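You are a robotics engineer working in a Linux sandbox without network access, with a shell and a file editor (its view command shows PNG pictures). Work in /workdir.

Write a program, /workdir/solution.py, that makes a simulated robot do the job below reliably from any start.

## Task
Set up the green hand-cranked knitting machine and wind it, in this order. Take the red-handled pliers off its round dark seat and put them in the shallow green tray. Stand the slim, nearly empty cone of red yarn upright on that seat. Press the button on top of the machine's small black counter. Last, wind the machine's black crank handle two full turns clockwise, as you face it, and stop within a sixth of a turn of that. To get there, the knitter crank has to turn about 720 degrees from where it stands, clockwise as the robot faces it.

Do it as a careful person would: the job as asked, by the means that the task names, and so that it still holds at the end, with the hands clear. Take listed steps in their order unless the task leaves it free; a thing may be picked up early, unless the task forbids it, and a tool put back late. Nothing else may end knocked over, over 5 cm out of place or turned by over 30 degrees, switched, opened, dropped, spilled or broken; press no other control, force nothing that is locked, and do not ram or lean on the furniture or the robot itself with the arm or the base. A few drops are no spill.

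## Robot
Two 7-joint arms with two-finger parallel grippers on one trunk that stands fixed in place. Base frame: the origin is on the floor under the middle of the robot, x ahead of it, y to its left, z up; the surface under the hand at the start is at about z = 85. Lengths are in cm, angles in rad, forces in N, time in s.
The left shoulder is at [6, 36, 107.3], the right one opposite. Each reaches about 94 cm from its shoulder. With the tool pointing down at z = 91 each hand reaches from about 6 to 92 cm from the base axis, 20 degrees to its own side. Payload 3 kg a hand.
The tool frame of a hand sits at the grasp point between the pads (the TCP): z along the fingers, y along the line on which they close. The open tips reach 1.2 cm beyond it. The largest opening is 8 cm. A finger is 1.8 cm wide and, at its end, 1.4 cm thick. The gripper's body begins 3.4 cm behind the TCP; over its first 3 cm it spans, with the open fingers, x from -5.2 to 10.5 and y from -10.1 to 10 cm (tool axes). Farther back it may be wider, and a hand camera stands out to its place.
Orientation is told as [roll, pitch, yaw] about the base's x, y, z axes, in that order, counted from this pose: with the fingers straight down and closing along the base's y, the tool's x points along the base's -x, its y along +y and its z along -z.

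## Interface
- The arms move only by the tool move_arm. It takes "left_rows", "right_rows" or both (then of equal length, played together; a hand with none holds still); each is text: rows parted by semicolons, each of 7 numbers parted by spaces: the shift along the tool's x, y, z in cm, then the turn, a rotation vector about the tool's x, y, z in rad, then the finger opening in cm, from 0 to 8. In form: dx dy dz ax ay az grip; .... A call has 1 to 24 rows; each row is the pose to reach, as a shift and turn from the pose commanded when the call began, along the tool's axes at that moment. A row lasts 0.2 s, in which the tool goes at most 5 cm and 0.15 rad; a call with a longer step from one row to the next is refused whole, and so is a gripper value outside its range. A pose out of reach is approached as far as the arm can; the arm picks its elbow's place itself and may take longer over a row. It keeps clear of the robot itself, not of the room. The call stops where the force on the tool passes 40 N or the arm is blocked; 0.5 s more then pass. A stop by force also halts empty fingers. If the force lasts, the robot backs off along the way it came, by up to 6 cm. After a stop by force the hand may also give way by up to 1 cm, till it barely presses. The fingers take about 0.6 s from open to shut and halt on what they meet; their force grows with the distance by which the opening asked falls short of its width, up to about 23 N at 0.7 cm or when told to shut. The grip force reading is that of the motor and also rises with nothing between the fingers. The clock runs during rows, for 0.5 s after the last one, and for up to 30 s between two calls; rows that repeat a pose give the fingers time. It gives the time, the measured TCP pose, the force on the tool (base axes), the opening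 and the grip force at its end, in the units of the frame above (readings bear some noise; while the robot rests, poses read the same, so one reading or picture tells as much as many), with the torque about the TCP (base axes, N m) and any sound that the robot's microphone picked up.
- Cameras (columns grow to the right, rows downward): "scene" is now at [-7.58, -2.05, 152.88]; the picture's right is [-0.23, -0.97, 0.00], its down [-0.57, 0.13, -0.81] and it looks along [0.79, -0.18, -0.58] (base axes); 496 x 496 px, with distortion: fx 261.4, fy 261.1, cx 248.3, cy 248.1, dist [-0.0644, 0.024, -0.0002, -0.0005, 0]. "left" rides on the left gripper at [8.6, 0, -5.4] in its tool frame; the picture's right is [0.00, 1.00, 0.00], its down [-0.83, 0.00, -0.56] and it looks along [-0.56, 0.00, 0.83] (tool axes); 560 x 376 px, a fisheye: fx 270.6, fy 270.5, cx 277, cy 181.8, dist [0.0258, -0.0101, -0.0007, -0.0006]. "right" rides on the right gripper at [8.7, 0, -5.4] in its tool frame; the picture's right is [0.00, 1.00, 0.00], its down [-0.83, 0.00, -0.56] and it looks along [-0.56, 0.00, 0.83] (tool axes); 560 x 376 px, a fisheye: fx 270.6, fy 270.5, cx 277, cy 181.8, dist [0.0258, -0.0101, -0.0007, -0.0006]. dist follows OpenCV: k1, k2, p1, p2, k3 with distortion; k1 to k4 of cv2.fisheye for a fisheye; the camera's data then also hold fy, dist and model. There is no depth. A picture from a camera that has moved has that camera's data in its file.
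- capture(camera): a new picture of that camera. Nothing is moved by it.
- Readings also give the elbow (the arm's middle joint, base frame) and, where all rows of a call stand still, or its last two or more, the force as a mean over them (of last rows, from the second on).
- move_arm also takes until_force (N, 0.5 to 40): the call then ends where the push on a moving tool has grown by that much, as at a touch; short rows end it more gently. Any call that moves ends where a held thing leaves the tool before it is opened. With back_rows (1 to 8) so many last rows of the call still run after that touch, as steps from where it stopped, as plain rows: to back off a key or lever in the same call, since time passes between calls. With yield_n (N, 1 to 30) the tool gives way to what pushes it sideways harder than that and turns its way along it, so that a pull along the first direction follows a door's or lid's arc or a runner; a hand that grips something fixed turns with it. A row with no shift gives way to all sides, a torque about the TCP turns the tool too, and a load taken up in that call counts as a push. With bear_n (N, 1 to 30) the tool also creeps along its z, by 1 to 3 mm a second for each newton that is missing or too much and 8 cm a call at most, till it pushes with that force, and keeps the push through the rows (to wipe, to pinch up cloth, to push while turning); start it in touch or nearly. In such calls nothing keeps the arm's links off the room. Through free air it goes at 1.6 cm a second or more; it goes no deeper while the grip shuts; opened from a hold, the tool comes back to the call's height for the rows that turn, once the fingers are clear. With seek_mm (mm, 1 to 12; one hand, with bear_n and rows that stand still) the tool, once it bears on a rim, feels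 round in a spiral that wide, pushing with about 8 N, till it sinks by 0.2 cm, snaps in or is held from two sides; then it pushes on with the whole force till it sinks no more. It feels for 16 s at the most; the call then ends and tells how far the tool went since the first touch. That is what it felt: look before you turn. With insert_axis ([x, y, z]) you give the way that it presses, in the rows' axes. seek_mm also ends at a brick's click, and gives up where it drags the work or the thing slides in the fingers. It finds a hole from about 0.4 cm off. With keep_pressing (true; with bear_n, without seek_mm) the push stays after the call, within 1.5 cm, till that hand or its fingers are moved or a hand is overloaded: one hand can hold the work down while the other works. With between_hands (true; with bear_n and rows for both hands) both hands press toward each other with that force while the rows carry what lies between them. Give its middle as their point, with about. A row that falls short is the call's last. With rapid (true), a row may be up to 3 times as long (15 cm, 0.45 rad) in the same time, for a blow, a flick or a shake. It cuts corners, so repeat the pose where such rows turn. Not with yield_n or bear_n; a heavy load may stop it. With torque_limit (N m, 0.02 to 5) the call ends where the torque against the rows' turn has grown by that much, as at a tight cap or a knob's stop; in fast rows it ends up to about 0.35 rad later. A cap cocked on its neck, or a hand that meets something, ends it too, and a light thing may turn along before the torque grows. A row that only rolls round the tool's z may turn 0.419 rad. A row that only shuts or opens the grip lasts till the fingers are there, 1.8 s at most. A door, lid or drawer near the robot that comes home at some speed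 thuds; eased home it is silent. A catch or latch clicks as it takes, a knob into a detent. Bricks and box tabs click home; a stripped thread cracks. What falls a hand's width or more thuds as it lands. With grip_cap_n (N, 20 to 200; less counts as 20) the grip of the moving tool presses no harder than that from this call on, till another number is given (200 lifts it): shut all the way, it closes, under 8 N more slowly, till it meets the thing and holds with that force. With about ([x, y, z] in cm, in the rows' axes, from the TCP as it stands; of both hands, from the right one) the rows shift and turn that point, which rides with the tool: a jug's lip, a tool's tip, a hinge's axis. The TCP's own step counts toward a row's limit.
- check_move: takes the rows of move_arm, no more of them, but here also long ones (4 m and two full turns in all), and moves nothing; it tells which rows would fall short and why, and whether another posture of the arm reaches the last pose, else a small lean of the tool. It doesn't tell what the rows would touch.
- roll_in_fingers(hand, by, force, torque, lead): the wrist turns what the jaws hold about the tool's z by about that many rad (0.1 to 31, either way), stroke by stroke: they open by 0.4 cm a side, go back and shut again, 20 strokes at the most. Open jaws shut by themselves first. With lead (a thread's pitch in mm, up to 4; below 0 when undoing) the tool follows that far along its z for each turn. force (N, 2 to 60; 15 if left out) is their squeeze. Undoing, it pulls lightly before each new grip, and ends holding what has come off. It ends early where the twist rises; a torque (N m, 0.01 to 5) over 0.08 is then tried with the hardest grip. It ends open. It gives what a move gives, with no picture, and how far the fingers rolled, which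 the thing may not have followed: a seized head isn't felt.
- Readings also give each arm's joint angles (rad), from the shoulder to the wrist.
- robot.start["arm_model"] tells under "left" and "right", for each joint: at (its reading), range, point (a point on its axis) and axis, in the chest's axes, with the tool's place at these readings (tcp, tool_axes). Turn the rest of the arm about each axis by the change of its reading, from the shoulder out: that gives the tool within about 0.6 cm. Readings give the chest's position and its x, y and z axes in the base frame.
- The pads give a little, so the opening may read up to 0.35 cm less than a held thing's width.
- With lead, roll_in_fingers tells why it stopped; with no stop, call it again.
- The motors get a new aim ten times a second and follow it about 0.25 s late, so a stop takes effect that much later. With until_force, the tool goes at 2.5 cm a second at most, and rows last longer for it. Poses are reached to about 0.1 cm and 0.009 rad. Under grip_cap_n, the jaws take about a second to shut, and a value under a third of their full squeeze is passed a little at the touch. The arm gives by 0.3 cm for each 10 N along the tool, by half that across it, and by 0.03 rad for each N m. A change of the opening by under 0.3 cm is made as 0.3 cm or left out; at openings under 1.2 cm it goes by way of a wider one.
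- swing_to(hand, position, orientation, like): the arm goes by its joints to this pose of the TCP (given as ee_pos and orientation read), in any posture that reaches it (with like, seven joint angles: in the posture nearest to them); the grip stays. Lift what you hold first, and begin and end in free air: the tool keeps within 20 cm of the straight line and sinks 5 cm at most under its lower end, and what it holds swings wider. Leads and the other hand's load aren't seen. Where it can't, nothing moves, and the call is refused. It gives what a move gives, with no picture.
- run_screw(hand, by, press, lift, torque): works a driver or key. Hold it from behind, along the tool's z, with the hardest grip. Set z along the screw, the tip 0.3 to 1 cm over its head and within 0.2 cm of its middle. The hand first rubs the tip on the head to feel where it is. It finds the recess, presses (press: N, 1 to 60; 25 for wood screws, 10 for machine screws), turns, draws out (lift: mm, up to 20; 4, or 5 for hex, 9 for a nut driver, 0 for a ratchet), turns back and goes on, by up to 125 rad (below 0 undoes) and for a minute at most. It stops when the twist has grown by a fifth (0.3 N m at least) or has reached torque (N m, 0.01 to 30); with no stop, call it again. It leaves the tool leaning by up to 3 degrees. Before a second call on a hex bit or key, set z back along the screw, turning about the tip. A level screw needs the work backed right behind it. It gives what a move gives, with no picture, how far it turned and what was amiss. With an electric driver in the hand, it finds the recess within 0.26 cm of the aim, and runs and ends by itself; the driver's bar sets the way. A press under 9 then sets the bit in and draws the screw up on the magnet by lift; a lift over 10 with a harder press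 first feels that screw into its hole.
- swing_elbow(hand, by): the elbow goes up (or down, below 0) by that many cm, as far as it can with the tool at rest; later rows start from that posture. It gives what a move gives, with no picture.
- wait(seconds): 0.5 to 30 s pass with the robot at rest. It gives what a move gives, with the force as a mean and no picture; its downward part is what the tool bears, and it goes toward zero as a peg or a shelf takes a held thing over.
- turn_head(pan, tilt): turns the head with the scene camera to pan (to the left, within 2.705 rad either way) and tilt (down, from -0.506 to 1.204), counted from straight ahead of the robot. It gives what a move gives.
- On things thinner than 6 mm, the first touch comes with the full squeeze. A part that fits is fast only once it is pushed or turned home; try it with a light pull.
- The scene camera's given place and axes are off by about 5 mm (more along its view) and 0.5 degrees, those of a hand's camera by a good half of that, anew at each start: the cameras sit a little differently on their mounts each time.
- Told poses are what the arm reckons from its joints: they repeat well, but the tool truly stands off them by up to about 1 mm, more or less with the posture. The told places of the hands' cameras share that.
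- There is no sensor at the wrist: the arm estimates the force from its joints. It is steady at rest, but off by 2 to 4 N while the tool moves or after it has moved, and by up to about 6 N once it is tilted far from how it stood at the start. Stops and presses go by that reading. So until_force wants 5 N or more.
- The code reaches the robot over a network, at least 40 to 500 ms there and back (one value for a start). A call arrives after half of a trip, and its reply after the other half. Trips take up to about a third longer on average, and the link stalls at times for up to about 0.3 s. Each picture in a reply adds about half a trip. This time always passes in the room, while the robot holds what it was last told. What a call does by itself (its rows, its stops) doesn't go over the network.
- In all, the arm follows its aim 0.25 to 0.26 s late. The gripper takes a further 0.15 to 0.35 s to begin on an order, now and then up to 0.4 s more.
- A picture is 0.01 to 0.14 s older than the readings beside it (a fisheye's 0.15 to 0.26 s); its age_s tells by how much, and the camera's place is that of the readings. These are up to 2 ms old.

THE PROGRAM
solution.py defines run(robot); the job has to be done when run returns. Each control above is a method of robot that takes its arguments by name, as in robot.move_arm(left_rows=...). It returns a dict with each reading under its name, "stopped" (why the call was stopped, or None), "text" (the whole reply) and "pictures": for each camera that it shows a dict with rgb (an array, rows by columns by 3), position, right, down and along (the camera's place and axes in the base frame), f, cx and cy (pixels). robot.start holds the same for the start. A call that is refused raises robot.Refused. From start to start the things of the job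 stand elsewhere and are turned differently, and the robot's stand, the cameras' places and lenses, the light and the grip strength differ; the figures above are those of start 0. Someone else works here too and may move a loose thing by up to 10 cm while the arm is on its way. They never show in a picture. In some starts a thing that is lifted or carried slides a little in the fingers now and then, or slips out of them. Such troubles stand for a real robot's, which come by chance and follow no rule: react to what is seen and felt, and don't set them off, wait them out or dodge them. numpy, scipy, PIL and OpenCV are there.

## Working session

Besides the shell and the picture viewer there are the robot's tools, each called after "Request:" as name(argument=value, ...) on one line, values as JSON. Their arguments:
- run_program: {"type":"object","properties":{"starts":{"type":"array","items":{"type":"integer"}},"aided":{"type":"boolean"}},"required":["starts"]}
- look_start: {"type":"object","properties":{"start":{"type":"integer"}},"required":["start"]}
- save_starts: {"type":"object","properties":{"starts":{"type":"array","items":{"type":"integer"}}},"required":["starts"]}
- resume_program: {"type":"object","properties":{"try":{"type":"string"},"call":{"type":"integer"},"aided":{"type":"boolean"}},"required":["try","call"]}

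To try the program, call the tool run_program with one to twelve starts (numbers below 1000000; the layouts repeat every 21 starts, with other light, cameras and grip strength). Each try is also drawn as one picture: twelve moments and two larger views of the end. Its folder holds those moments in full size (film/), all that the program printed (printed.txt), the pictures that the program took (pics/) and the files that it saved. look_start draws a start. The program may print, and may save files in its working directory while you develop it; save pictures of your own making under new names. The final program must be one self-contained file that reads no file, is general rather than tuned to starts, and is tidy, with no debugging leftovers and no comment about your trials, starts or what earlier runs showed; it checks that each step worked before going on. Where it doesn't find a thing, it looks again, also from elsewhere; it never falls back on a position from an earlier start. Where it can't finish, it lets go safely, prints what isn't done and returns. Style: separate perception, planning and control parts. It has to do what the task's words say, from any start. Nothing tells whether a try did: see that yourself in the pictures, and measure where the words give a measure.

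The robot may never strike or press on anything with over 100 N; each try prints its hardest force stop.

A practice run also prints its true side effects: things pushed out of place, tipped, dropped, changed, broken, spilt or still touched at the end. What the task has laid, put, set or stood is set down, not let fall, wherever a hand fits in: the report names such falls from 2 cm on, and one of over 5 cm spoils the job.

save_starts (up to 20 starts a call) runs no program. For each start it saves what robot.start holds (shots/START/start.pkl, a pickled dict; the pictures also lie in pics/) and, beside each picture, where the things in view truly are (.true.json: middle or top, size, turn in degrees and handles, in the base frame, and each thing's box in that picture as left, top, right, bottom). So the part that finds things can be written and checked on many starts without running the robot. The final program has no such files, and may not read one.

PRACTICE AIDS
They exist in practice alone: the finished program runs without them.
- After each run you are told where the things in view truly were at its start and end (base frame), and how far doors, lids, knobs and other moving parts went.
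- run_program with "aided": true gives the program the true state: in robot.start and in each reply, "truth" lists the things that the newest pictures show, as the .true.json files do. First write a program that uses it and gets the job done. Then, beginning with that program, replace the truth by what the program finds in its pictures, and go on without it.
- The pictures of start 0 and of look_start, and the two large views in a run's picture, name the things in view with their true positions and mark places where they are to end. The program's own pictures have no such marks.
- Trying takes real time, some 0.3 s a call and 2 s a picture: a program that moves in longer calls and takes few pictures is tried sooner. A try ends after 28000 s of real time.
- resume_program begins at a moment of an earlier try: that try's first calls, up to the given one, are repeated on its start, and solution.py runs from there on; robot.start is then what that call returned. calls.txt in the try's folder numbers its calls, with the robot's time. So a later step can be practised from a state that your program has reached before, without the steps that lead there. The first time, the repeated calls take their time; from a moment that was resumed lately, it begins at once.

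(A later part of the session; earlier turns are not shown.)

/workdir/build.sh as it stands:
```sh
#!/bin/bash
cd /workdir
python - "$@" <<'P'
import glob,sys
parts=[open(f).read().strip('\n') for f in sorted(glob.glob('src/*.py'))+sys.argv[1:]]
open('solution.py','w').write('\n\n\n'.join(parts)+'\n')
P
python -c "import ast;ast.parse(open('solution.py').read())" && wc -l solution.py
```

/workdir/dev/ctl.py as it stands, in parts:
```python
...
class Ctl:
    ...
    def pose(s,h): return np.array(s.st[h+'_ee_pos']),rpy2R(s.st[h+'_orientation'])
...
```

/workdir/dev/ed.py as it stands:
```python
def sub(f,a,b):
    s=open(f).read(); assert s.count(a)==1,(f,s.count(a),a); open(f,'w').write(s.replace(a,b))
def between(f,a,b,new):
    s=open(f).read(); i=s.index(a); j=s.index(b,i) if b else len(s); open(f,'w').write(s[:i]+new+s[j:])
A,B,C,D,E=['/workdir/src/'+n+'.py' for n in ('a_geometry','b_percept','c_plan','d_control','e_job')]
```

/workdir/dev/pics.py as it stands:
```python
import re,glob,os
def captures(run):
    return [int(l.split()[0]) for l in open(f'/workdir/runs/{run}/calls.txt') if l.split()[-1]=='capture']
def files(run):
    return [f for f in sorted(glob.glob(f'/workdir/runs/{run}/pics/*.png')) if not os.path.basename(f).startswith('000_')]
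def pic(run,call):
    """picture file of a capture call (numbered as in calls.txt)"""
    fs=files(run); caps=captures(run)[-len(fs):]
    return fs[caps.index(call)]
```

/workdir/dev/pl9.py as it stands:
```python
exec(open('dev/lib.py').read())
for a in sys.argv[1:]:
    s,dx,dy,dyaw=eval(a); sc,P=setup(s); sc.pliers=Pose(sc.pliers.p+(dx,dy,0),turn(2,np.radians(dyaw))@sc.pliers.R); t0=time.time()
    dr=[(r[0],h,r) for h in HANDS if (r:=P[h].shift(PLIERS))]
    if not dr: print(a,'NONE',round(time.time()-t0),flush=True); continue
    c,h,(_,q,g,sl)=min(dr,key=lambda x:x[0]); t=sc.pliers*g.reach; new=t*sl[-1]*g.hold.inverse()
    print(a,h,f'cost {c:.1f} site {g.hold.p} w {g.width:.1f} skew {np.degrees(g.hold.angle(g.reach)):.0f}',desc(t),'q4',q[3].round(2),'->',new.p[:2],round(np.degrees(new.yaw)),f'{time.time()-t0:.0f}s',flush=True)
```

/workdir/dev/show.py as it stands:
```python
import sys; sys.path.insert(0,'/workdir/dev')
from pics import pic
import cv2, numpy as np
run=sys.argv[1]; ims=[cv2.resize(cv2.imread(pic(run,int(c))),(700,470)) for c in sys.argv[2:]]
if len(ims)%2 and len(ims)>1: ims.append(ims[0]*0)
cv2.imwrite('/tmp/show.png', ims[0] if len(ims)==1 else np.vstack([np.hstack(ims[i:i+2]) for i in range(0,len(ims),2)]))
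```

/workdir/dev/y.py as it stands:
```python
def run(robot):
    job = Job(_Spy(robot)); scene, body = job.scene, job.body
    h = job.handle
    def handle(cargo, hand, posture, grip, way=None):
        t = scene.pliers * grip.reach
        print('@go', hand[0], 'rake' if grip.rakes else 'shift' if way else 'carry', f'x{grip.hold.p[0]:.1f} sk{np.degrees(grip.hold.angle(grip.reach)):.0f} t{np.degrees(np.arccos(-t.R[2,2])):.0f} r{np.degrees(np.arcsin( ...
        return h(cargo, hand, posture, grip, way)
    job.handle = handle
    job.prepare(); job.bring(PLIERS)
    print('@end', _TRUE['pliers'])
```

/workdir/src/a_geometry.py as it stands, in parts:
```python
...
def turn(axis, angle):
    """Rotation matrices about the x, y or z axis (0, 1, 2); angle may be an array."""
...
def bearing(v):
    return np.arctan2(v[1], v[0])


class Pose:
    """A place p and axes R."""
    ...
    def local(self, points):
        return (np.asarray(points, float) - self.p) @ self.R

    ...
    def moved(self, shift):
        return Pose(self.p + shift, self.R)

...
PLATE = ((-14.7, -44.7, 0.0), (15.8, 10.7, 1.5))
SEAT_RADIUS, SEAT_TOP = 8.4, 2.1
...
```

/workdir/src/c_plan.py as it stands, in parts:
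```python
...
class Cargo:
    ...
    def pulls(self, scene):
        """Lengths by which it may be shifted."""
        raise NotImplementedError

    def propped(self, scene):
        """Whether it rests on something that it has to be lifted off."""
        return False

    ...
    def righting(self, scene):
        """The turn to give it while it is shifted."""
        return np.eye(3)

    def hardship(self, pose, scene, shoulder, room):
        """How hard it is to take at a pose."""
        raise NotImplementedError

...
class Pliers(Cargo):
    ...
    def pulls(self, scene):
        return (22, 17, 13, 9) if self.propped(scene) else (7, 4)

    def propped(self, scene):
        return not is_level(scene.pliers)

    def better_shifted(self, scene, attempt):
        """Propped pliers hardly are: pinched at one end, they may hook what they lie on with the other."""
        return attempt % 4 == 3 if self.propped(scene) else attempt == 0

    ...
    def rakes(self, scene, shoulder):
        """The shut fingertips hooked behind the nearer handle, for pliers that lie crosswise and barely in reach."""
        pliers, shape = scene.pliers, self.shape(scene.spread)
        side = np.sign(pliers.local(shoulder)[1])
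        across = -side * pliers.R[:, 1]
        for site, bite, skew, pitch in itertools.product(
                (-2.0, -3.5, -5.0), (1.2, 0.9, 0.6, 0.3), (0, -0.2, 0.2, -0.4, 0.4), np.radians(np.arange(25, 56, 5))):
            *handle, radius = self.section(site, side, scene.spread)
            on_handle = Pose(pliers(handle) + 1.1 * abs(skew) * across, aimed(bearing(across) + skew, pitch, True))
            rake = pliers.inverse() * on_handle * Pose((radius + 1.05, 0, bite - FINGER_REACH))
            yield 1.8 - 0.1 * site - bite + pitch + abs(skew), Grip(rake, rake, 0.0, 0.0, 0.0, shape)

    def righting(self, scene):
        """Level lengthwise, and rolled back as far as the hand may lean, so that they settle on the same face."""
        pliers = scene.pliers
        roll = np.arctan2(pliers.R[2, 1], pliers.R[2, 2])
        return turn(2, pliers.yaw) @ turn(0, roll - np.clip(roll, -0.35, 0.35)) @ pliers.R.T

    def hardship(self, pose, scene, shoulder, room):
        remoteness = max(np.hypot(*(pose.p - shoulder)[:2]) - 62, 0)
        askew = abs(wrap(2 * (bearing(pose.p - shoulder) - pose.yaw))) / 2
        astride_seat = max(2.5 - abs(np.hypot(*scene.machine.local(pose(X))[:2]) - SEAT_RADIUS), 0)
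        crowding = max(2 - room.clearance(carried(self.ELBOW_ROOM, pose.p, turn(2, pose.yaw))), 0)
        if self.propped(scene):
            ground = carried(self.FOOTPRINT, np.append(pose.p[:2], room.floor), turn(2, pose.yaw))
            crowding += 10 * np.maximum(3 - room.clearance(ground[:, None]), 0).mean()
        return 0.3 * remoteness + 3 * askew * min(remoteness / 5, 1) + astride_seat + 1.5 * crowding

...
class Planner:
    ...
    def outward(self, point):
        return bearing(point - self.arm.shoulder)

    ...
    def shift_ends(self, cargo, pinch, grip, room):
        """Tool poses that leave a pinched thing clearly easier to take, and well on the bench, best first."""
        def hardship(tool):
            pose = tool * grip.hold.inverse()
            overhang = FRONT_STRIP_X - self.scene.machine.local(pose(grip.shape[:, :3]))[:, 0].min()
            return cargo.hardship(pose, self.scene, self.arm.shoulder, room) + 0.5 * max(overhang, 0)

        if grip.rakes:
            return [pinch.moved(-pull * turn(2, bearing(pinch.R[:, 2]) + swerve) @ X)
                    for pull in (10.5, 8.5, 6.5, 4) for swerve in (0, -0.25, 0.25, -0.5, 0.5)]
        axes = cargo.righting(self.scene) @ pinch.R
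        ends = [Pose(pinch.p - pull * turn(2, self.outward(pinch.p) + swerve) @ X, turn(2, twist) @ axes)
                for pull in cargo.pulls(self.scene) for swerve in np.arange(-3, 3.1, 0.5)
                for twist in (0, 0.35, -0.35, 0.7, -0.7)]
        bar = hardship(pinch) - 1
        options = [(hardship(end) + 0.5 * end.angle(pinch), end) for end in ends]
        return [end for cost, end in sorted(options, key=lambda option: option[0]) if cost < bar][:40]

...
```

```bash
cd /workdir && grep -A40 "@go l carry x0.2" runs/044_start16/log.txt | grep -v swing_to | cut -c1-170 | head -40; sed -n 120,160p src/a_geometry.py
```

```text
@go l carry x0.2 sk0 t0 r0 sp0.01 ([73.9, 11.0, 85.8], -172.0, 1)
   #50 move_arm l n=1 t=88.7 p=[73.69, 10.52, 98.45] o=[0.002, 0.0, 0.131] F=[-1.5, 1.1, -0.3] gap=8.0/0.1
   #51 capture left
spot pliers True [73.72 10.47 85.8 ] rpy [   0.    0. -173.] spread 0.01
   #52 move_arm l n=5 t=90.6 p=[73.57, 10.34, 90.39] o=[0.002, 0.0, 0.131] F=[-2.4, 0.4, -0.6] gap=8.0/0.0
   #53 capture left
spot pliers True [73.75 10.47 85.8 ] rpy [   0.    0. -173.] spread 0.01
   #54 move_arm l n=2 t=92.2 p=[73.58, 10.36, 90.4] o=[-0.007, 0.002, 0.131] F=[-1.4, 0.2, 0.1] gap=6.19/0.1
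   #55 move_arm l n=12 t=94.6 p=[73.49, 10.47, 87.72] o=[-0.005, -0.009, 0.128] F=[-0.9, 0.7, 0.4] gap=6.19/0.4 STOP stopped in row 9 (left hand): the force on the tool c
grasp left pliers  -> False (0.1s)
   #56 move_arm l n=6 t=96.4 p=[73.52, 10.38, 99.74] o=[0.004, -0.003, 0.127] F=[-0.4, 0.0, -0.4] gap=6.19/0.1
   #57 move_arm l n=2 t=97.8 p=[73.52, 10.4, 99.7] o=[0.004, -0.003, 0.127] F=[-0.2, 0.1, -0.4] gap=8.0/0.0
let_go left pliers  -> None (0.0s)
   #58 capture left
spot pliers False [73.65 10.47 85.8 ] rpy [   0.    0. -173.] spread 0.01
   #60 capture left
spot pliers True [73.95 10.58 85.8 ] rpy [   0.    0. -172.] spread 0.01
search pliers -> None (0.9s)
best_plan  3 -> ('left', array([-0.07,  0.81,  0.63,  1.23, -0.47,  1.25, -2.45]), ['grip [-2.   0.   0.6] op 6.6 w 5.2']) (1.5s)
@go l carry x-2.0 sk0 t0 r0 sp0.01 ([73.9, 11.0, 85.8], -172.0, 1)
   #62 move_arm l n=1 t=107.5 p=[75.93, 10.92, 98.48] o=[-0.002, 0.0, -3.009] F=[-1.2, 0.3, 0.2] gap=8.0/0.1
   #63 capture left
spot pliers True [74.42 10.09 85.8 ] rpy [   0.    0. -173.] spread 0.01
   #64 move_arm l n=5 t=109.4 p=[76.42, 10.33, 90.34] o=[-0.002, 0.0, -3.009] F=[-1.9, 1.0, -0.7] gap=8.0/0.1
   #65 capture left
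spot pliers True [74.4  10.05 85.8 ] rpy [   0.    0. -172.] spread 0.02
   #66 move_arm l n=2 t=111.0 p=[76.4, 10.3, 90.36] o=[0.007, 0.0, -3.009] F=[-0.8, -0.3, -0.4] gap=6.58/0.1
   #67 move_arm l n=11 t=113.0 p=[76.4, 10.32, 87.73] o=[0.0, 0.0, -3.009] F=[-0.6, 1.4, 1.0] gap=6.58/0.0 STOP stopped in row 7 (left hand): the force on the tool change
grasp left pliers  -> False (0.1s)
   #68 move_arm l n=6 t=114.8 p=[76.38, 10.32, 99.73] o=[-0.002, 0.0, -3.009] F=[-0.7, 0.6, -0.3] gap=6.58/0.1
   #69 move_arm l n=2 t=116.2 p=[76.37, 10.33, 99.72] o=[-0.002, 0.0, -3.0] F=[-0.8, 0.5, -0.6] gap=8.0/0.1
let_go left pliers  -> None (0.0s)
   #70 capture left
spot pliers False [74.42 10.09 85.8 ] rpy [   0.    0. -173.] spread 0.01
   #72 capture left
spot pliers True [73.95 10.52 85.8 ] rpy [   0.    0. -172.] spread 0.01
search pliers -> None (1.0s)
    return np.column_stack([np.linspace(start, end, count), np.full(count, radius)])


BENCH_Z = 85.0

# The machine, from the point of the bench under the seat's middle: x to its back, y to its left.
PLATE = ((-14.7, -44.7, 0.0), (15.8, 10.7, 1.5))
SEAT_RADIUS, SEAT_TOP = 8.4, 2.1
COUNTER = ((-14.0, -16.85, 1.5), (-10.0, -10.15, 5.8))
BUTTON = np.array([-12.0, -13.5, 7.1])
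HEAD_AXIS = (1.0, -27.0)
HEAD_DRUMS = ((0.0, 20.0, 12.0), (19.0, 24.0, 12.0), (24.0, 36.0, 9.5))  # low, high, radius
GEARBOX = ((-17.0, -31.5, 13.0), (-6.0, -22.5, 23.5))
MAST = ((14.0, -14.0, 0.0), (14.0, -14.0, 51.0), (0.0, 0.0, 51.0))
CRANK_AXIS = (-27.0, 18.5)  # y, z
CRANK_RADIUS = 7.0
HANDLE_END, HANDLE_ROOT, HANDLE_RADIUS = -23.0, -16.2, 1.05

# What is built in beside it, in the same axes: the yarn winder on its board, and the next workplace.
BOARD = ((-22.7, 33.0, 0.0), (7.0, 80.0, 1.8))
WINDER = ((-20.3, 43.7, 0.0), (-5.7, 57.3, 15.5))
WINDER_CRANK = ((-21.0, 50.5, 8.0), (-28.0, 50.5, 5.0))
NEIGHBOUR_Y = 60.0
FRONT_STRIP_X = -36.0  # before this lie the bench's edge and odds and ends

# The tray, from the middle of its underside, x along its long side.
TRAY_OUTER, TRAY_INNER, TRAY_FLOOR, TRAY_RIM = (10.65, 7.65), (9.5, 6.5), 0.4, 3.5

# The cone, from the middle of its foot: (height, radius).
CONE_YARN = ((0.95, 3.15), (2.4, 3.85), (15.3, 2.58), (16.05, 2.2))
CONE_TUBE = ((16.3, 1.65), (17.4, 1.6))
CONE_FOOT = ((0.0, 3.05), (1.3, 3.35))
CONE_HEIGHT, CONE_BALANCE, CONE_BORE = 17.4, 7.8, 1.35
CONE_TAPER = 0.19  # by which it narrows for each cm upward

# The pliers, from their middle, x toward the jaws. They are two halves on a pin.
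PLIERS_HANDLE = ((0.9, 1.48, 0.0, 0.88), (-1.2, 1.83, -0.05, 0.73),  # x, y, z, radius
                 (-4.5, 2.09, -0.14, 0.66), (-8.05, 2.03, -0.2, 0.64))
PLIERS_HEAD = ((2.2, 1.2), (7.0, 1.2), (8.65, 0.65))  # x, half width
PLIERS_PIN, PLIERS_WIDEST = 4.45, 0.55  # the pin's x, and the angle to which they open
PLIERS_RISE = 0.8  # of their middle over what they lie on
```

```bash
cd /workdir && python dev/show.py 044_start16 51 53 60 63
```

```text
(no output)
```

View /tmp/show.png

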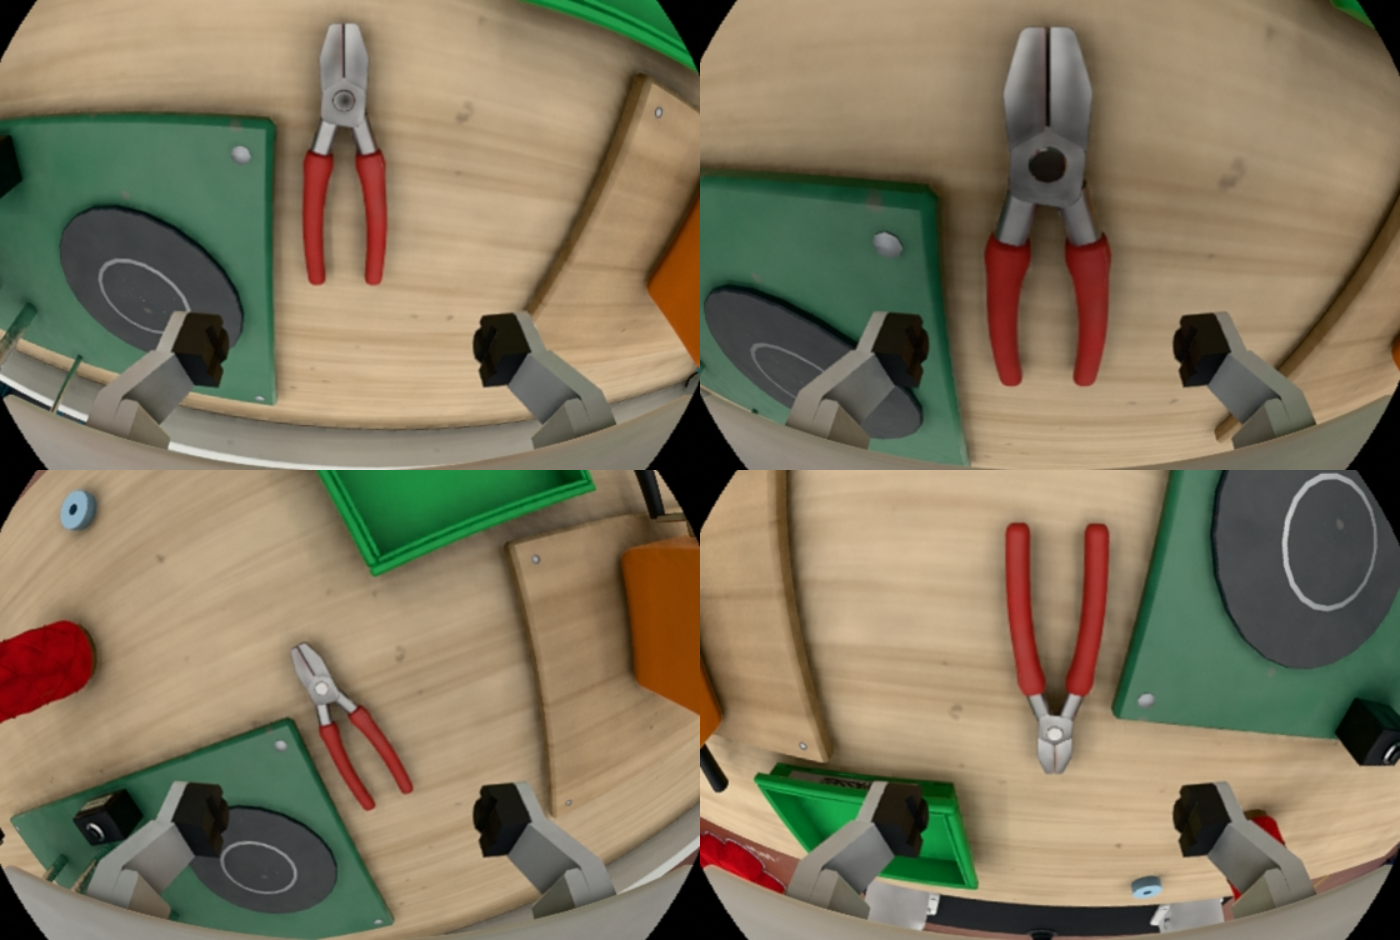

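```bash
cd /workdir && grep -n "def surface_under" -A16 src/*.py | cut -d- -f3- && python - <<'E'
exec(open('dev/ed.py').read())
sub(C,"radius + 1.05","radius + 1.5")
sub(C,"yield 1.8 - 0.1 * site - bite + pitch + abs(skew)","yield 2.3 - 0.1 * site - bite + pitch / 2 + abs(skew)")
sub(C,"return attempt % 4 == 3 if self.propped(scene) else attempt == 0","return attempt % 4 == 3 if self.propped(scene) else attempt % 4 < 3")
sub(C,"""        astride_seat = max(2.5 - abs(np.hypot(*scene.machine.local(pose(X))[:2]) - SEAT_RADIUS), 0)
""","""        balance = scene.machine.local(pose(X))[:2]
        astride_seat = max(2.5 - abs(np.hypot(*balance) - SEAT_RADIUS), 0)
        astride_plate = max(3.5 - abs(max(*(PLATE[0][:2] - balance), *(balance - PLATE[1][:2]))), 0)
""")
sub(C,"+ astride_seat + 1.5 * crowding","+ astride_seat + 1.5 * (astride_plate + crowding)")
between(C,"        if grip.rakes:\n            return [pinch.moved","        options = [(hardship(end)","""        if grip.rakes:
            ends, bar = [pinch.moved(-pull * turn(2, bearing(pinch.R[:, 2]) + swerve) @ X)
                         for pull in (12.5, 10, 7, 4) for swerve in (0, -0.25, 0.25, -0.5, 0.5)], np.inf
        else:
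            axes, bar = cargo.righting(self.scene) @ pinch.R, hardship(pinch) - 1
            ends = [Pose(pinch.p - pull * turn(2, self.outward(pinch.p) + swerve) @ X, turn(2, twist) @ axes)
                    for pull in cargo.pulls(self.scene) for swerve in np.arange(-3, 3.1, 0.5)
                    for twist in (0, 0.35, -0.35, 0.7, -0.7)]
""")
E
python dev/pl9.py 3,0,0,0 3,-0.5,0,0 3,0.6,0,0 3,1.5,0,10 18,0,0,0 1,0,0,0 16,0,0,0 20,0,0,0; python dev/pl7.py 1 3 16 18 20
```

```text
src/a_geometry.py:191:def surface_under(points, machine, tray=None):
    """Height of the seat, plate, board, tray floor or bench at some places."""
    places = machine.local(points)[..., :2]
    on_seat = np.linalg.norm(places, axis=-1) < SEAT_RADIUS
    on_plate, on_board = (((places > low[:2]) & (places < high[:2])).all(-1) for low, high in (PLATE, BOARD))
    in_tray = tray is not None and (np.abs(tray.local(points)[..., :2]) < TRAY_INNER).all(-1)
    return machine.p[2] + np.select([on_seat, on_plate, on_board, in_tray],
                                    [SEAT_TOP, PLATE[1][2], BOARD[1][2], TRAY_FLOOR])


def standing_cone(x, y, machine):
    return Pose((x, y, surface_under((x, y, 0), machine)))


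def lying_cone(x, y, yaw, machine):
    """The cone at rest on its side, with its centre of mass over a place and its top toward a bearing."""
    heights = np.linspace(CONE_YARN[1][0], CONE_YARN[2][0], 27)[:, None]
3,0,0,0 left cost 3.2 site [-2.    0.2   1.42] w 0.0 skew 0 tilt 40 hd -0 side 0 q4 1.2 -> [85.08 31.09] 90 5s
3,-0.5,0,0 left cost 3.4 site [-2.    0.08  1.27] w 0.0 skew 0 tilt 35 hd -0 side 0 q4 1.12 -> [84.58 31.09] 90 4s
3,0.6,0,0 left cost 3.3 site [-2.    0.33  1.56] w 0.0 skew 0 tilt 45 hd -0 side 0 q4 1.26 -> [85.68 31.09] 90 5s
3,1.5,0,10 left cost 5.6 site [-2.    0.62  1.81] w 0.0 skew 0 tilt 55 hd 10 side 0 q4 1.28 -> [90.92 27.34] 100 5s
18,0,0,0 left cost 4.3 site [-2.   -0.33  1.56] w 0.0 skew 0 tilt 45 hd -7 side 0 q4 1.32 -> [76.5   5.05] -97 5s
1,0,0,0 left cost 3.4 site [5.2  0.   0.76] w 2.4 skew 27 tilt 35 hd 15 side 0 q4 1.05 -> [89.25 12.51] -165 5s
16,0,0,0 left cost 4.0 site [5.2  0.   0.76] w 2.4 skew 27 tilt 35 hd -63 side 0 q4 1.02 -> [83.3  -0.41] 137 2s
20,0,0,0 left cost 4.1 site [ 4.4  -0.03  1.02] w 2.4 skew 27 tilt 35 hd -68 side -3 q4 0.96 -> [79.93  4.05] -52 2s
1: drag l; pliers l x0.5 h5.1 n15 (2s) | cone l x0.0 h4.1 n19 (1s) |
3: drag l; pliers l x0.2 h5.1 n13 (1s) | cone l x0.0 h4.1 n21 (1s) |
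16: drag l; pliers l x0.5 h5.1 n27 (2s) | cone l x0.0 h4.1 n16 (1s) |
18: drag l; pliers l x0.1 h5.1 n20 (3s) | cone l x0.0 h4.1 n13 (1s) |
20: drag l; pliers l x0.1 h5.1 n12 (2s) | cone l x0.0 h4.1 n20 (1s) |
```

```bash
cd /workdir && ./build.sh dev/dbg.py dev/y.py
```

```text
2238 solution.py
```

Request:
run_program(starts=[3,45,129,66,108,18,39,60], aided=true)

```text
start 3: the program ran to its end; ended at 147 s after 85 calls; force stops 0; side effects: none; picture: runs/045_start3/film.png
truly, at the start (base frame, cm): pliers middle [96.8, 25.1, 87.9], turned 90.0 degrees; passed sample tray top [73.0, 48.8, 85.4], turned -179.0 degrees; nearly empty cone middle [63.8, 3.4, 93.7], turned 28.0 degrees; knitter supply seat top [96.0, 25.0, 87.1], turned -90.0 degrees; knitter zero button middle [84.0, 11.5, 91.6], slid to -0.0 (shut 0.0, open 0.4); knitter crank middle [77.8, -2.0, 99.0], turned to 0.0 degrees (shut 0.0, open 360.0); wax ring middle [54.0, 3.5, 85.8], turned 90.0 degrees; knitter cam ring middle [97.0, -2.1, 110.3], turned to 0.0 degrees (shut 0.0, open 360.0); passed sample tray middle [73.0, 48.8, 86.7], turned -179.0 degrees
truly, at the end (base frame, cm): pliers middle [72.7, 50.2, 86.2], turned 154.0 degrees; passed sample tray top [72.9, 48.7, 85.4], turned -179.0 degrees; nearly empty cone middle [63.8, 3.4, 93.7], turned 28.0 degrees; knitter supply seat top [96.0, 25.0, 87.1], turned -90.0 degrees; knitter zero button middle [84.0, 11.5, 91.6], slid to -0.0 (shut 0.0, open 0.4); knitter crank middle [77.8, -2.0, 99.0], turned to 0.0 degrees (shut 0.0, open 360.0); passed sample tray middle [72.9, 48.7, 86.7], turned -179.0 degrees; hand winder crank middle [71.7, 75.5, 90.2], turned to 0.0 degrees (shut 0.0, open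 360.0); hand winder platter middle [83.0, 75.5, 98.7], turned to 0.0 degrees (shut 0.0, open 360.0)
truly, parts that move: knitter zero button slides from 0 (shut) to 4 (open) mm: -0 at the start, -0 to -0 on the way, -0 at the end; knitter crank turns from 0 (shut) to 360 (open) degrees: 0 at the start, 0 to 0 on the way, 0 at the end; knitter cam ring turns from 0 (shut) to 360 (open) degrees: 0 at the start, 0 to 0 on the way, 0 at the end; guides drawer slides from 0 (shut) to 360 (open) mm: 0 at the start, 0 to 0 on the way, 0 at the end; hand winder crank turns from 0 (shut) to 360 (open) degrees: 0 at the start, 0 to 0 on the way, 0 at the end; hand winder platter turns from 0 (shut) to 360 (open) degrees: 0 at the start, 0 to 0 on the way, 0 at the end
@go l rake x-2.0 sk0 t40 r0 sp0.00 ([96.8, 25.1, 87.9], 90.0, 1) | @go l shift x5.0 sk27 t15 r0 sp0.48 ([88.9, 30.0, 87.9], 95.0, 7) | @go l carry x0.3 sk0 t7 r4 sp0.02 ([85.3, 27.7, 87.6], 130.0, 9) | #51 LOST | !carry @go l carry x0.2 sk0 t4 r4 sp0.01 ([85.3, 27.7, 87.6], 128.0, 8) | #64 LOST | !carry @go l carry x0.3 sk0 t7 r4 sp0.01 ([85.6, 28.3, 87.6], 133.0, 7) | @end ([72.7, 50.2, 86.2], 154.0, 1) |

start 45: the program ran to its end; ended at 120 s after 65 calls; force stops 0; side effects: none; picture: runs/045_start45/film.png
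truly, at the start (base frame, cm): pliers middle [96.8, 25.1, 87.9], turned 90.0 degrees; passed sample tray top [73.0, 48.8, 85.4], turned -179.0 degrees; nearly empty cone middle [63.8, 3.4, 93.7], turned 28.0 degrees; knitter supply seat top [96.0, 25.0, 87.1], turned -90.0 degrees; knitter zero button middle [84.0, 11.5, 91.6], slid to -0.0 (shut 0.0, open 0.4); knitter crank middle [77.8, -2.0, 99.0], turned to 0.0 degrees (shut 0.0, open 360.0); passed sample tray middle [73.0, 48.8, 86.7], turned -179.0 degrees; wax ring middle [54.0, 3.5, 85.8], turned 90.0 degrees
truly, at the end (base frame, cm): pliers middle [74.0, 49.1, 86.2], turned 29.0 degrees; passed sample tray top [73.1, 48.6, 85.4], turned -179.0 degrees; nearly empty cone middle [63.8, 3.4, 93.7], turned 28.0 degrees; knitter supply seat top [96.0, 25.0, 87.1], turned -90.0 degrees; knitter zero button middle [84.0, 11.5, 91.6], slid to -0.0 (shut 0.0, open 0.4); knitter crank middle [77.8, -2.0, 99.0], turned to 0.0 degrees (shut 0.0, open 360.0); passed sample tray middle [73.1, 48.6, 86.7], turned -179.0 degrees; hand winder crank middle [71.7, 75.5, 90.2], turned to 0.0 degrees (shut 0.0, open 360.0); hand winder platter middle [83.0, 75.5, 98.7], turned to 0.0 degrees (shut 0.0, open 360.0)
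truly, parts that move: knitter zero button slides from 0 (shut) to 4 (open) mm: -0 at the start, -0 to -0 on the way, -0 at the end; knitter crank turns from 0 (shut) to 360 (open) degrees: 0 at the start, 0 to 0 on the way, 0 at the end; guides drawer slides from 0 (shut) to 360 (open) mm: 0 at the start, 0 to 0 on the way, 0 at the end; knitter cam ring turns from 0 (shut) to 360 (open) degrees: 0 at the start, 0 to 0 on the way, 0 at the end; hand winder crank turns from 0 (shut) to 360 (open) degrees: 0 at the start, 0 to 0 on the way, 0 at the end; hand winder platter turns from 0 (shut) to 360 (open) degrees: 0 at the start, 0 to 0 on the way, 0 at the end
@go l rake x-2.0 sk0 t35 r0 sp0.01 ([96.8, 25.1, 87.9], 90.0, 1) | @go l shift x4.6 sk27 t15 r3 sp0.48 ([88.6, 29.7, 87.9], 88.0, 7) | #35 LOST | #36 LOST | @go l carry x0.2 sk4 t8 r-0 sp0.01 ([76.5, 32.9, 86.5], 10.0, 6) | @end ([74.0, 49.1, 86.2], 29.0, 1) |

start 129: the program ran to its end; ended at 123 s after 65 calls; force stops 0; side effects: none; picture: runs/045_start129/film.png
truly, at the start (base frame, cm): pliers middle [96.8, 25.1, 87.9], turned 90.0 degrees; passed sample tray top [73.0, 48.8, 85.4], turned -179.0 degrees; nearly empty cone middle [63.8, 3.4, 93.7], turned 28.0 degrees; knitter supply seat top [96.0, 25.0, 87.1], turned -90.0 degrees; knitter zero button middle [84.0, 11.5, 91.6], slid to -0.0 (shut 0.0, open 0.4); knitter crank middle [77.8, -2.0, 99.0], turned to 0.0 degrees (shut 0.0, open 360.0); wax ring middle [54.0, 3.5, 85.8], turned 90.0 degrees; passed sample tray middle [73.0, 48.8, 86.7], turned -179.0 degrees
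truly, at the end (base frame, cm): pliers middle [72.7, 50.0, 86.2], turned 155.0 degrees; passed sample tray top [73.0, 48.8, 85.4], turned -179.0 degrees; nearly empty cone middle [63.8, 3.4, 93.7], turned 28.0 degrees; knitter supply seat top [96.0, 25.0, 87.1], turned -90.0 degrees; knitter zero button middle [84.0, 11.5, 91.6], slid to -0.0 (shut 0.0, open 0.4); knitter crank middle [77.8, -2.0, 99.0], turned to 0.0 degrees (shut 0.0, open 360.0); passed sample tray middle [73.0, 48.8, 86.7], turned -179.0 degrees; hand winder crank middle [71.7, 75.5, 90.2], turned to 0.0 degrees (shut 0.0, open 360.0); hand winder platter middle [83.0, 75.5, 98.7], turned to 0.0 degrees (shut 0.0, open 360.0)
truly, parts that move: knitter zero button slides from 0 (shut) to 4 (open) mm: -0 at the start, -0 to -0 on the way, -0 at the end; knitter crank turns from 0 (shut) to 360 (open) degrees: 0 at the start, 0 to 0 on the way, 0 at the end; guides drawer slides from 0 (shut) to 360 (open) mm: 0 at the start, 0 to 0 on the way, 0 at the end; knitter cam ring turns from 0 (shut) to 360 (open) degrees: 0 at the start, 0 to 0 on the way, 0 at the end; hand winder crank turns from 0 (shut) to 360 (open) degrees: 0 at the start, 0 to 0 on the way, 0 at the end; hand winder platter turns from 0 (shut) to 360 (open) degrees: 0 at the start, 0 to 0 on the way, 0 at the end
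@go l rake x-2.0 sk0 t40 r0 sp0.01 ([96.8, 25.1, 87.9], 90.0, 1) | @go l shift x5.0 sk27 t15 r0 sp0.49 ([88.5, 30.4, 87.8], 99.0, 6) | @go l carry x0.3 sk0 t6 r-0 sp0.03 ([84.1, 28.6, 87.5], 134.0, 5) | @end ([72.7, 50.0, 86.2], 155.0, 1) |

start 66: the program ran to its end; ended at 119 s after 64 calls; force stops 0; side effects: none; picture: runs/045_start66/film.png
truly, at the start (base frame, cm): pliers middle [96.8, 25.1, 87.9], turned 90.0 degrees; passed sample tray top [73.0, 48.8, 85.4], turned -179.0 degrees; nearly empty cone middle [63.8, 3.4, 93.7], turned 28.0 degrees; knitter supply seat top [96.0, 25.0, 87.1], turned -90.0 degrees; knitter zero button middle [84.0, 11.5, 91.6], slid to -0.0 (shut 0.0, open 0.4); knitter crank middle [77.8, -2.0, 99.0], turned to 0.0 degrees (shut 0.0, open 360.0); wax ring middle [54.0, 3.5, 85.8], turned 90.0 degrees
truly, at the end (base frame, cm): pliers middle [72.6, 50.5, 86.2], turned 154.0 degrees; passed sample tray top [73.0, 48.8, 85.4], turned -179.0 degrees; nearly empty cone middle [63.8, 3.4, 93.7], turned 28.0 degrees; knitter supply seat top [96.0, 25.0, 87.1], turned -90.0 degrees; knitter zero button middle [84.0, 11.5, 91.6], slid to -0.0 (shut 0.0, open 0.4); knitter crank middle [77.8, -2.0, 99.0], turned to 0.0 degrees (shut 0.0, open 360.0); passed sample tray middle [73.0, 48.8, 86.7], turned -179.0 degrees; hand winder crank middle [71.7, 75.5, 90.2], turned to 0.0 degrees (shut 0.0, open 360.0); hand winder platter middle [83.0, 75.5, 98.7], turned to 0.0 degrees (shut 0.0, open 360.0)
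truly, parts that move: knitter zero button slides from 0 (shut) to 4 (open) mm: -0 at the start, -0 to -0 on the way, -0 at the end; knitter crank turns from 0 (shut) to 360 (open) degrees: 0 at the start, 0 to 0 on the way, 0 at the end; knitter cam ring turns from 0 (shut) to 360 (open) degrees: 0 at the start, 0 to 0 on the way, 0 at the end; guides drawer slides from 0 (shut) to 360 (open) mm: 0 at the start, 0 to 0 on the way, 0 at the end; hand winder crank turns from 0 (shut) to 360 (open) degrees: 0 at the start, 0 to 0 on the way, 0 at the end; hand winder platter turns from 0 (shut) to 360 (open) degrees: 0 at the start, 0 to 0 on the way, 0 at the end
@go l rake x-2.0 sk0 t40 r0 sp0.01 ([96.8, 25.1, 87.9], 90.0, 1) | @go l shift x5.0 sk27 t15 r0 sp0.50 ([88.6, 30.3, 87.8], 98.0, 7) | @go l carry x0.3 sk0 t6 r-0 sp0.04 ([84.6, 28.2, 87.6], 132.0, 8) | @end ([72.6, 50.5, 86.2], 154.0, 1) |

start 108: the program ran to its end; ended at 110 s after 59 calls; force stops 0; side effects: none; picture: runs/045_start108/film.png
truly, at the start (base frame, cm): pliers middle [96.8, 25.1, 87.9], turned 90.0 degrees; passed sample tray top [73.0, 48.8, 85.4], turned -179.0 degrees; nearly empty cone middle [63.8, 3.4, 93.7], turned 28.0 degrees; knitter supply seat top [96.0, 25.0, 87.1], turned -90.0 degrees; knitter zero button middle [84.0, 11.5, 91.6], slid to -0.0 (shut 0.0, open 0.4); knitter crank middle [77.8, -2.0, 99.0], turned to 0.0 degrees (shut 0.0, open 360.0); knitter cam ring middle [97.0, -2.1, 110.3], turned to 0.0 degrees (shut 0.0, open 360.0); passed sample tray middle [73.0, 48.8, 86.7], turned -179.0 degrees; wax ring middle [54.0, 3.5, 85.8], turned 90.0 degrees
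truly, at the end (base frame, cm): pliers middle [73.0, 50.5, 86.2], turned 153.0 degrees; passed sample tray top [73.0, 48.9, 85.4], turned -179.0 degrees; nearly empty cone middle [63.8, 3.4, 93.7], turned 28.0 degrees; knitter supply seat top [96.0, 25.0, 87.1], turned -90.0 degrees; knitter zero button middle [84.0, 11.5, 91.6], slid to -0.0 (shut 0.0, open 0.4); knitter crank middle [77.8, -2.0, 99.0], turned to 0.0 degrees (shut 0.0, open 360.0); passed sample tray middle [73.0, 48.9, 86.7], turned -179.0 degrees; hand winder crank middle [71.7, 75.5, 90.2], turned to 0.0 degrees (shut 0.0, open 360.0); hand winder platter middle [83.0, 75.5, 98.7], turned to 0.0 degrees (shut 0.0, open 360.0)
truly, parts that move: knitter zero button slides from 0 (shut) to 4 (open) mm: -0 at the start, -0 to -0 on the way, -0 at the end; knitter crank turns from 0 (shut) to 360 (open) degrees: 0 at the start, 0 to 0 on the way, 0 at the end; knitter cam ring turns from 0 (shut) to 360 (open) degrees: 0 at the start, 0 to 0 on the way, 0 at the end; guides drawer slides from 0 (shut) to 360 (open) mm: 0 at the start, 0 to 0 on the way, 0 at the end; hand winder crank turns from 0 (shut) to 360 (open) degrees: 0 at the start, 0 to 0 on the way, 0 at the end; hand winder platter turns from 0 (shut) to 360 (open) degrees: 0 at the start, 0 to 0 on the way, 0 at the end
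@go l rake x-2.0 sk0 t40 r0 sp0.00 ([96.8, 25.1, 87.9], 90.0, 1) | @go l shift x5.0 sk27 t15 r0 sp0.48 ([88.8, 30.2, 87.8], 96.0, 7) | @go l carry x0.3 sk0 t12 r-0 sp0.01 ([84.8, 27.9, 87.6], 132.0, 8) | @end ([73.0, 50.5, 86.2], 153.0, 1) |

start 18: the program ran to its end; ended at 84 s after 48 calls; force stops 0; side effects: none; picture: runs/045_start18/film.png
truly, at the start (base frame, cm): pliers middle [87.4, 0.6, 87.9], turned -97.0 degrees; passed sample tray top [48.0, 26.7, 85.4], turned -163.0 degrees; nearly empty cone middle [60.3, 0.1, 93.7], turned 169.0 degrees; knitter supply seat top [86.0, 0.0, 87.1], turned -90.0 degrees; knitter zero button middle [74.0, -13.5, 91.6], slid to -0.0 (shut 0.0, open 0.4); knitter crank middle [67.8, -27.0, 99.0], turned to 0.0 degrees (shut 0.0, open 360.0); passed sample tray middle [48.0, 26.7, 86.7], turned -163.0 degrees; wax ring middle [44.0, -20.5, 85.8], turned 90.0 degrees; knitter cam ring middle [87.0, -27.1, 110.3], turned to 0.0 degrees (shut 0.0, open 360.0)
truly, at the end (base frame, cm): pliers middle [46.9, 26.0, 86.2], turned -140.0 degrees; passed sample tray top [48.0, 26.7, 85.4], turned -163.0 degrees; nearly empty cone middle [60.3, 0.1, 93.7], turned 169.0 degrees; knitter supply seat top [86.0, 0.0, 87.1], turned -90.0 degrees; knitter zero button middle [74.0, -13.5, 91.6], slid to -0.0 (shut 0.0, open 0.4); passed sample tray middle [48.0, 26.7, 86.7], turned -163.0 degrees; hand winder crank middle [61.7, 50.5, 90.2], turned to 0.0 degrees (shut 0.0, open 360.0); hand winder platter middle [73.0, 50.5, 98.7], turned to 0.0 degrees (shut 0.0, open 360.0)
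truly, parts that move: knitter zero button slides from 0 (shut) to 4 (open) mm: -0 at the start, -0 to -0 on the way, -0 at the end; knitter crank turns from 0 (shut) to 360 (open) degrees: 0 at the start, 0 to 0 on the way, 0 at the end; knitter cam ring turns from 0 (shut) to 360 (open) degrees: 0 at the start, 0 to 0 on the way, 0 at the end; hand winder platter turns from 0 (shut) to 360 (open) degrees: 0 at the start, 0 to 0 on the way, 0 at the end; hand winder crank turns from 0 (shut) to 360 (open) degrees: 0 at the start, 0 to 0 on the way, 0 at the end; guides drawer slides from 0 (shut) to 360 (open) mm: 0 at the start, 0 to 0 on the way, 0 at the end
@go l rake x-2.0 sk0 t45 r0 sp0.01 ([87.4, 0.6, 87.9], -97.0, 1) | @go r carry x0.3 sk0 t12 r-0 sp0.50 ([77.6, 4.6, 87.4], -100.0, 7) | @end ([46.9, 26.0, 86.2], -140.0, 1) |

start 39: the program ran to its end; ended at 97 s after 55 calls; force stops 0; side effects: none; picture: runs/045_start39/film.png
truly, at the start (base frame, cm): pliers middle [87.4, 0.6, 87.9], turned -97.0 degrees; passed sample tray top [48.0, 26.7, 85.4], turned -163.0 degrees; nearly empty cone middle [60.3, 0.1, 93.7], turned 169.0 degrees; knitter supply seat top [86.0, 0.0, 87.1], turned -90.0 degrees; knitter zero button middle [74.0, -13.5, 91.6], slid to -0.0 (shut 0.0, open 0.4); knitter crank middle [67.8, -27.0, 99.0], turned to 0.0 degrees (shut 0.0, open 360.0); knitter cam ring middle [87.0, -27.1, 110.3], turned to 0.0 degrees (shut 0.0, open 360.0); wax ring middle [44.0, -20.5, 85.8], turned 90.0 degrees; passed sample tray middle [48.0, 26.7, 86.7], turned -163.0 degrees
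truly, at the end (base frame, cm): pliers middle [47.3, 26.0, 86.2], turned -136.0 degrees; passed sample tray top [48.0, 26.8, 85.4], turned -163.0 degrees; nearly empty cone middle [60.3, 0.1, 93.7], turned 169.0 degrees; knitter supply seat top [86.0, 0.0, 87.1], turned -90.0 degrees; knitter zero button middle [74.0, -13.5, 91.6], slid to -0.0 (shut 0.0, open 0.4); passed sample tray middle [48.0, 26.8, 86.7], turned -163.0 degrees; hand winder crank middle [61.7, 50.5, 90.2], turned to 0.0 degrees (shut 0.0, open 360.0); hand winder platter middle [73.0, 50.5, 98.7], turned to 0.0 degrees (shut 0.0, open 360.0)
truly, parts that move: knitter zero button slides from 0 (shut) to 4 (open) mm: -0 at the start, -0 to -0 on the way, -0 at the end; knitter crank turns from 0 (shut) to 360 (open) degrees: 0 at the start, 0 to 0 on the way, 0 at the end; knitter cam ring turns from 0 (shut) to 360 (open) degrees: 0 at the start, 0 to 0 on the way, 0 at the end; guides drawer slides from 0 (shut) to 360 (open) mm: 0 at the start, 0 to 0 on the way, 0 at the end; hand winder crank turns from 0 (shut) to 360 (open) degrees: 0 at the start, 0 to 0 on the way, 0 at the end; hand winder platter turns from 0 (shut) to 360 (open) degrees: 0 at the start, 0 to 0 on the way, 0 at the end
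@go l rake x-2.0 sk0 t45 r0 sp0.00 ([87.4, 0.6, 87.9], -97.0, 1) | @go r carry x0.3 sk0 t12 r-0 sp0.47 ([78.0, 4.5, 87.5], -99.0, 5) | !rise !hoist @end ([47.3, 26.0, 86.2], -136.0, 1) |

start 60: the program ran to its end; ended at 98 s after 47 calls; force stops 0; side effects: none; picture: runs/045_start60/film.png
truly, at the start (base frame, cm): pliers middle [87.4, 0.6, 87.9], turned -97.0 degrees; passed sample tray top [48.0, 26.7, 85.4], turned -163.0 degrees; nearly empty cone middle [60.3, 0.1, 93.7], turned 169.0 degrees; knitter supply seat top [86.0, 0.0, 87.1], turned -90.0 degrees; knitter zero button middle [74.0, -13.5, 91.6], slid to -0.0 (shut 0.0, open 0.4); knitter crank middle [67.8, -27.0, 99.0], turned to 0.0 degrees (shut 0.0, open 360.0); wax ring middle [44.0, -20.5, 85.8], turned 90.0 degrees; passed sample tray middle [48.0, 26.7, 86.7], turned -163.0 degrees; knitter cam ring middle [87.0, -27.1, 110.3], turned to 0.0 degrees (shut 0.0, open 360.0); hand winder platter middle [73.0, 50.5, 98.7], turned to 0.0 degrees (shut 0.0, open 360.0); hand winder crank middle [61.7, 50.5, 90.2], turned to 0.0 degrees (shut 0.0, open 360.0)
truly, at the end (base frame, cm): pliers middle [47.3, 26.2, 86.2], turned -137.0 degrees; passed sample tray top [48.1, 26.9, 85.4], turned -163.0 degrees; nearly empty cone middle [60.3, 0.1, 93.7], turned 169.0 degrees; knitter supply seat top [86.0, 0.0, 87.1], turned -90.0 degrees; knitter zero button middle [74.0, -13.5, 91.6], slid to -0.0 (shut 0.0, open 0.4); passed sample tray middle [48.1, 26.9, 86.7], turned -163.0 degrees; hand winder crank middle [61.7, 50.5, 90.2], turned to 0.0 degrees (shut 0.0, open 360.0); hand winder platter middle [73.0, 50.5, 98.7], turned to 0.0 degrees (shut 0.0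, open 360.0)
truly, parts that move: knitter zero button slides from 0 (shut) to 4 (open) mm: -0 at the start, -0 to -0 on the way, -0 at the end; knitter crank turns from 0 (shut) to 360 (open) degrees: 0 at the start, 0 to 0 on the way, 0 at the end; knitter cam ring turns from 0 (shut) to 360 (open) degrees: 0 at the start, 0 to 0 on the way, 0 at the end; hand winder platter turns from 0 (shut) to 360 (open) degrees: 0 at the start, 0 to 0 on the way, 0 at the end; hand winder crank turns from 0 (shut) to 360 (open) degrees: 0 at the start, 0 to 0 on the way, 0 at the end; guides drawer slides from 0 (shut) to 360 (open) mm: 0 at the start, 0 to 0 on the way, 0 at the end
@go l rake x-2.0 sk0 t45 r0 sp0.00 ([87.4, 0.6, 87.9], -97.0, 1) | @go r carry x0.3 sk0 t12 r-0 sp0.48 ([78.0, 4.4, 87.5], -103.0, 6) | @end ([47.3, 26.2, 86.2], -137.0, 1) |
```

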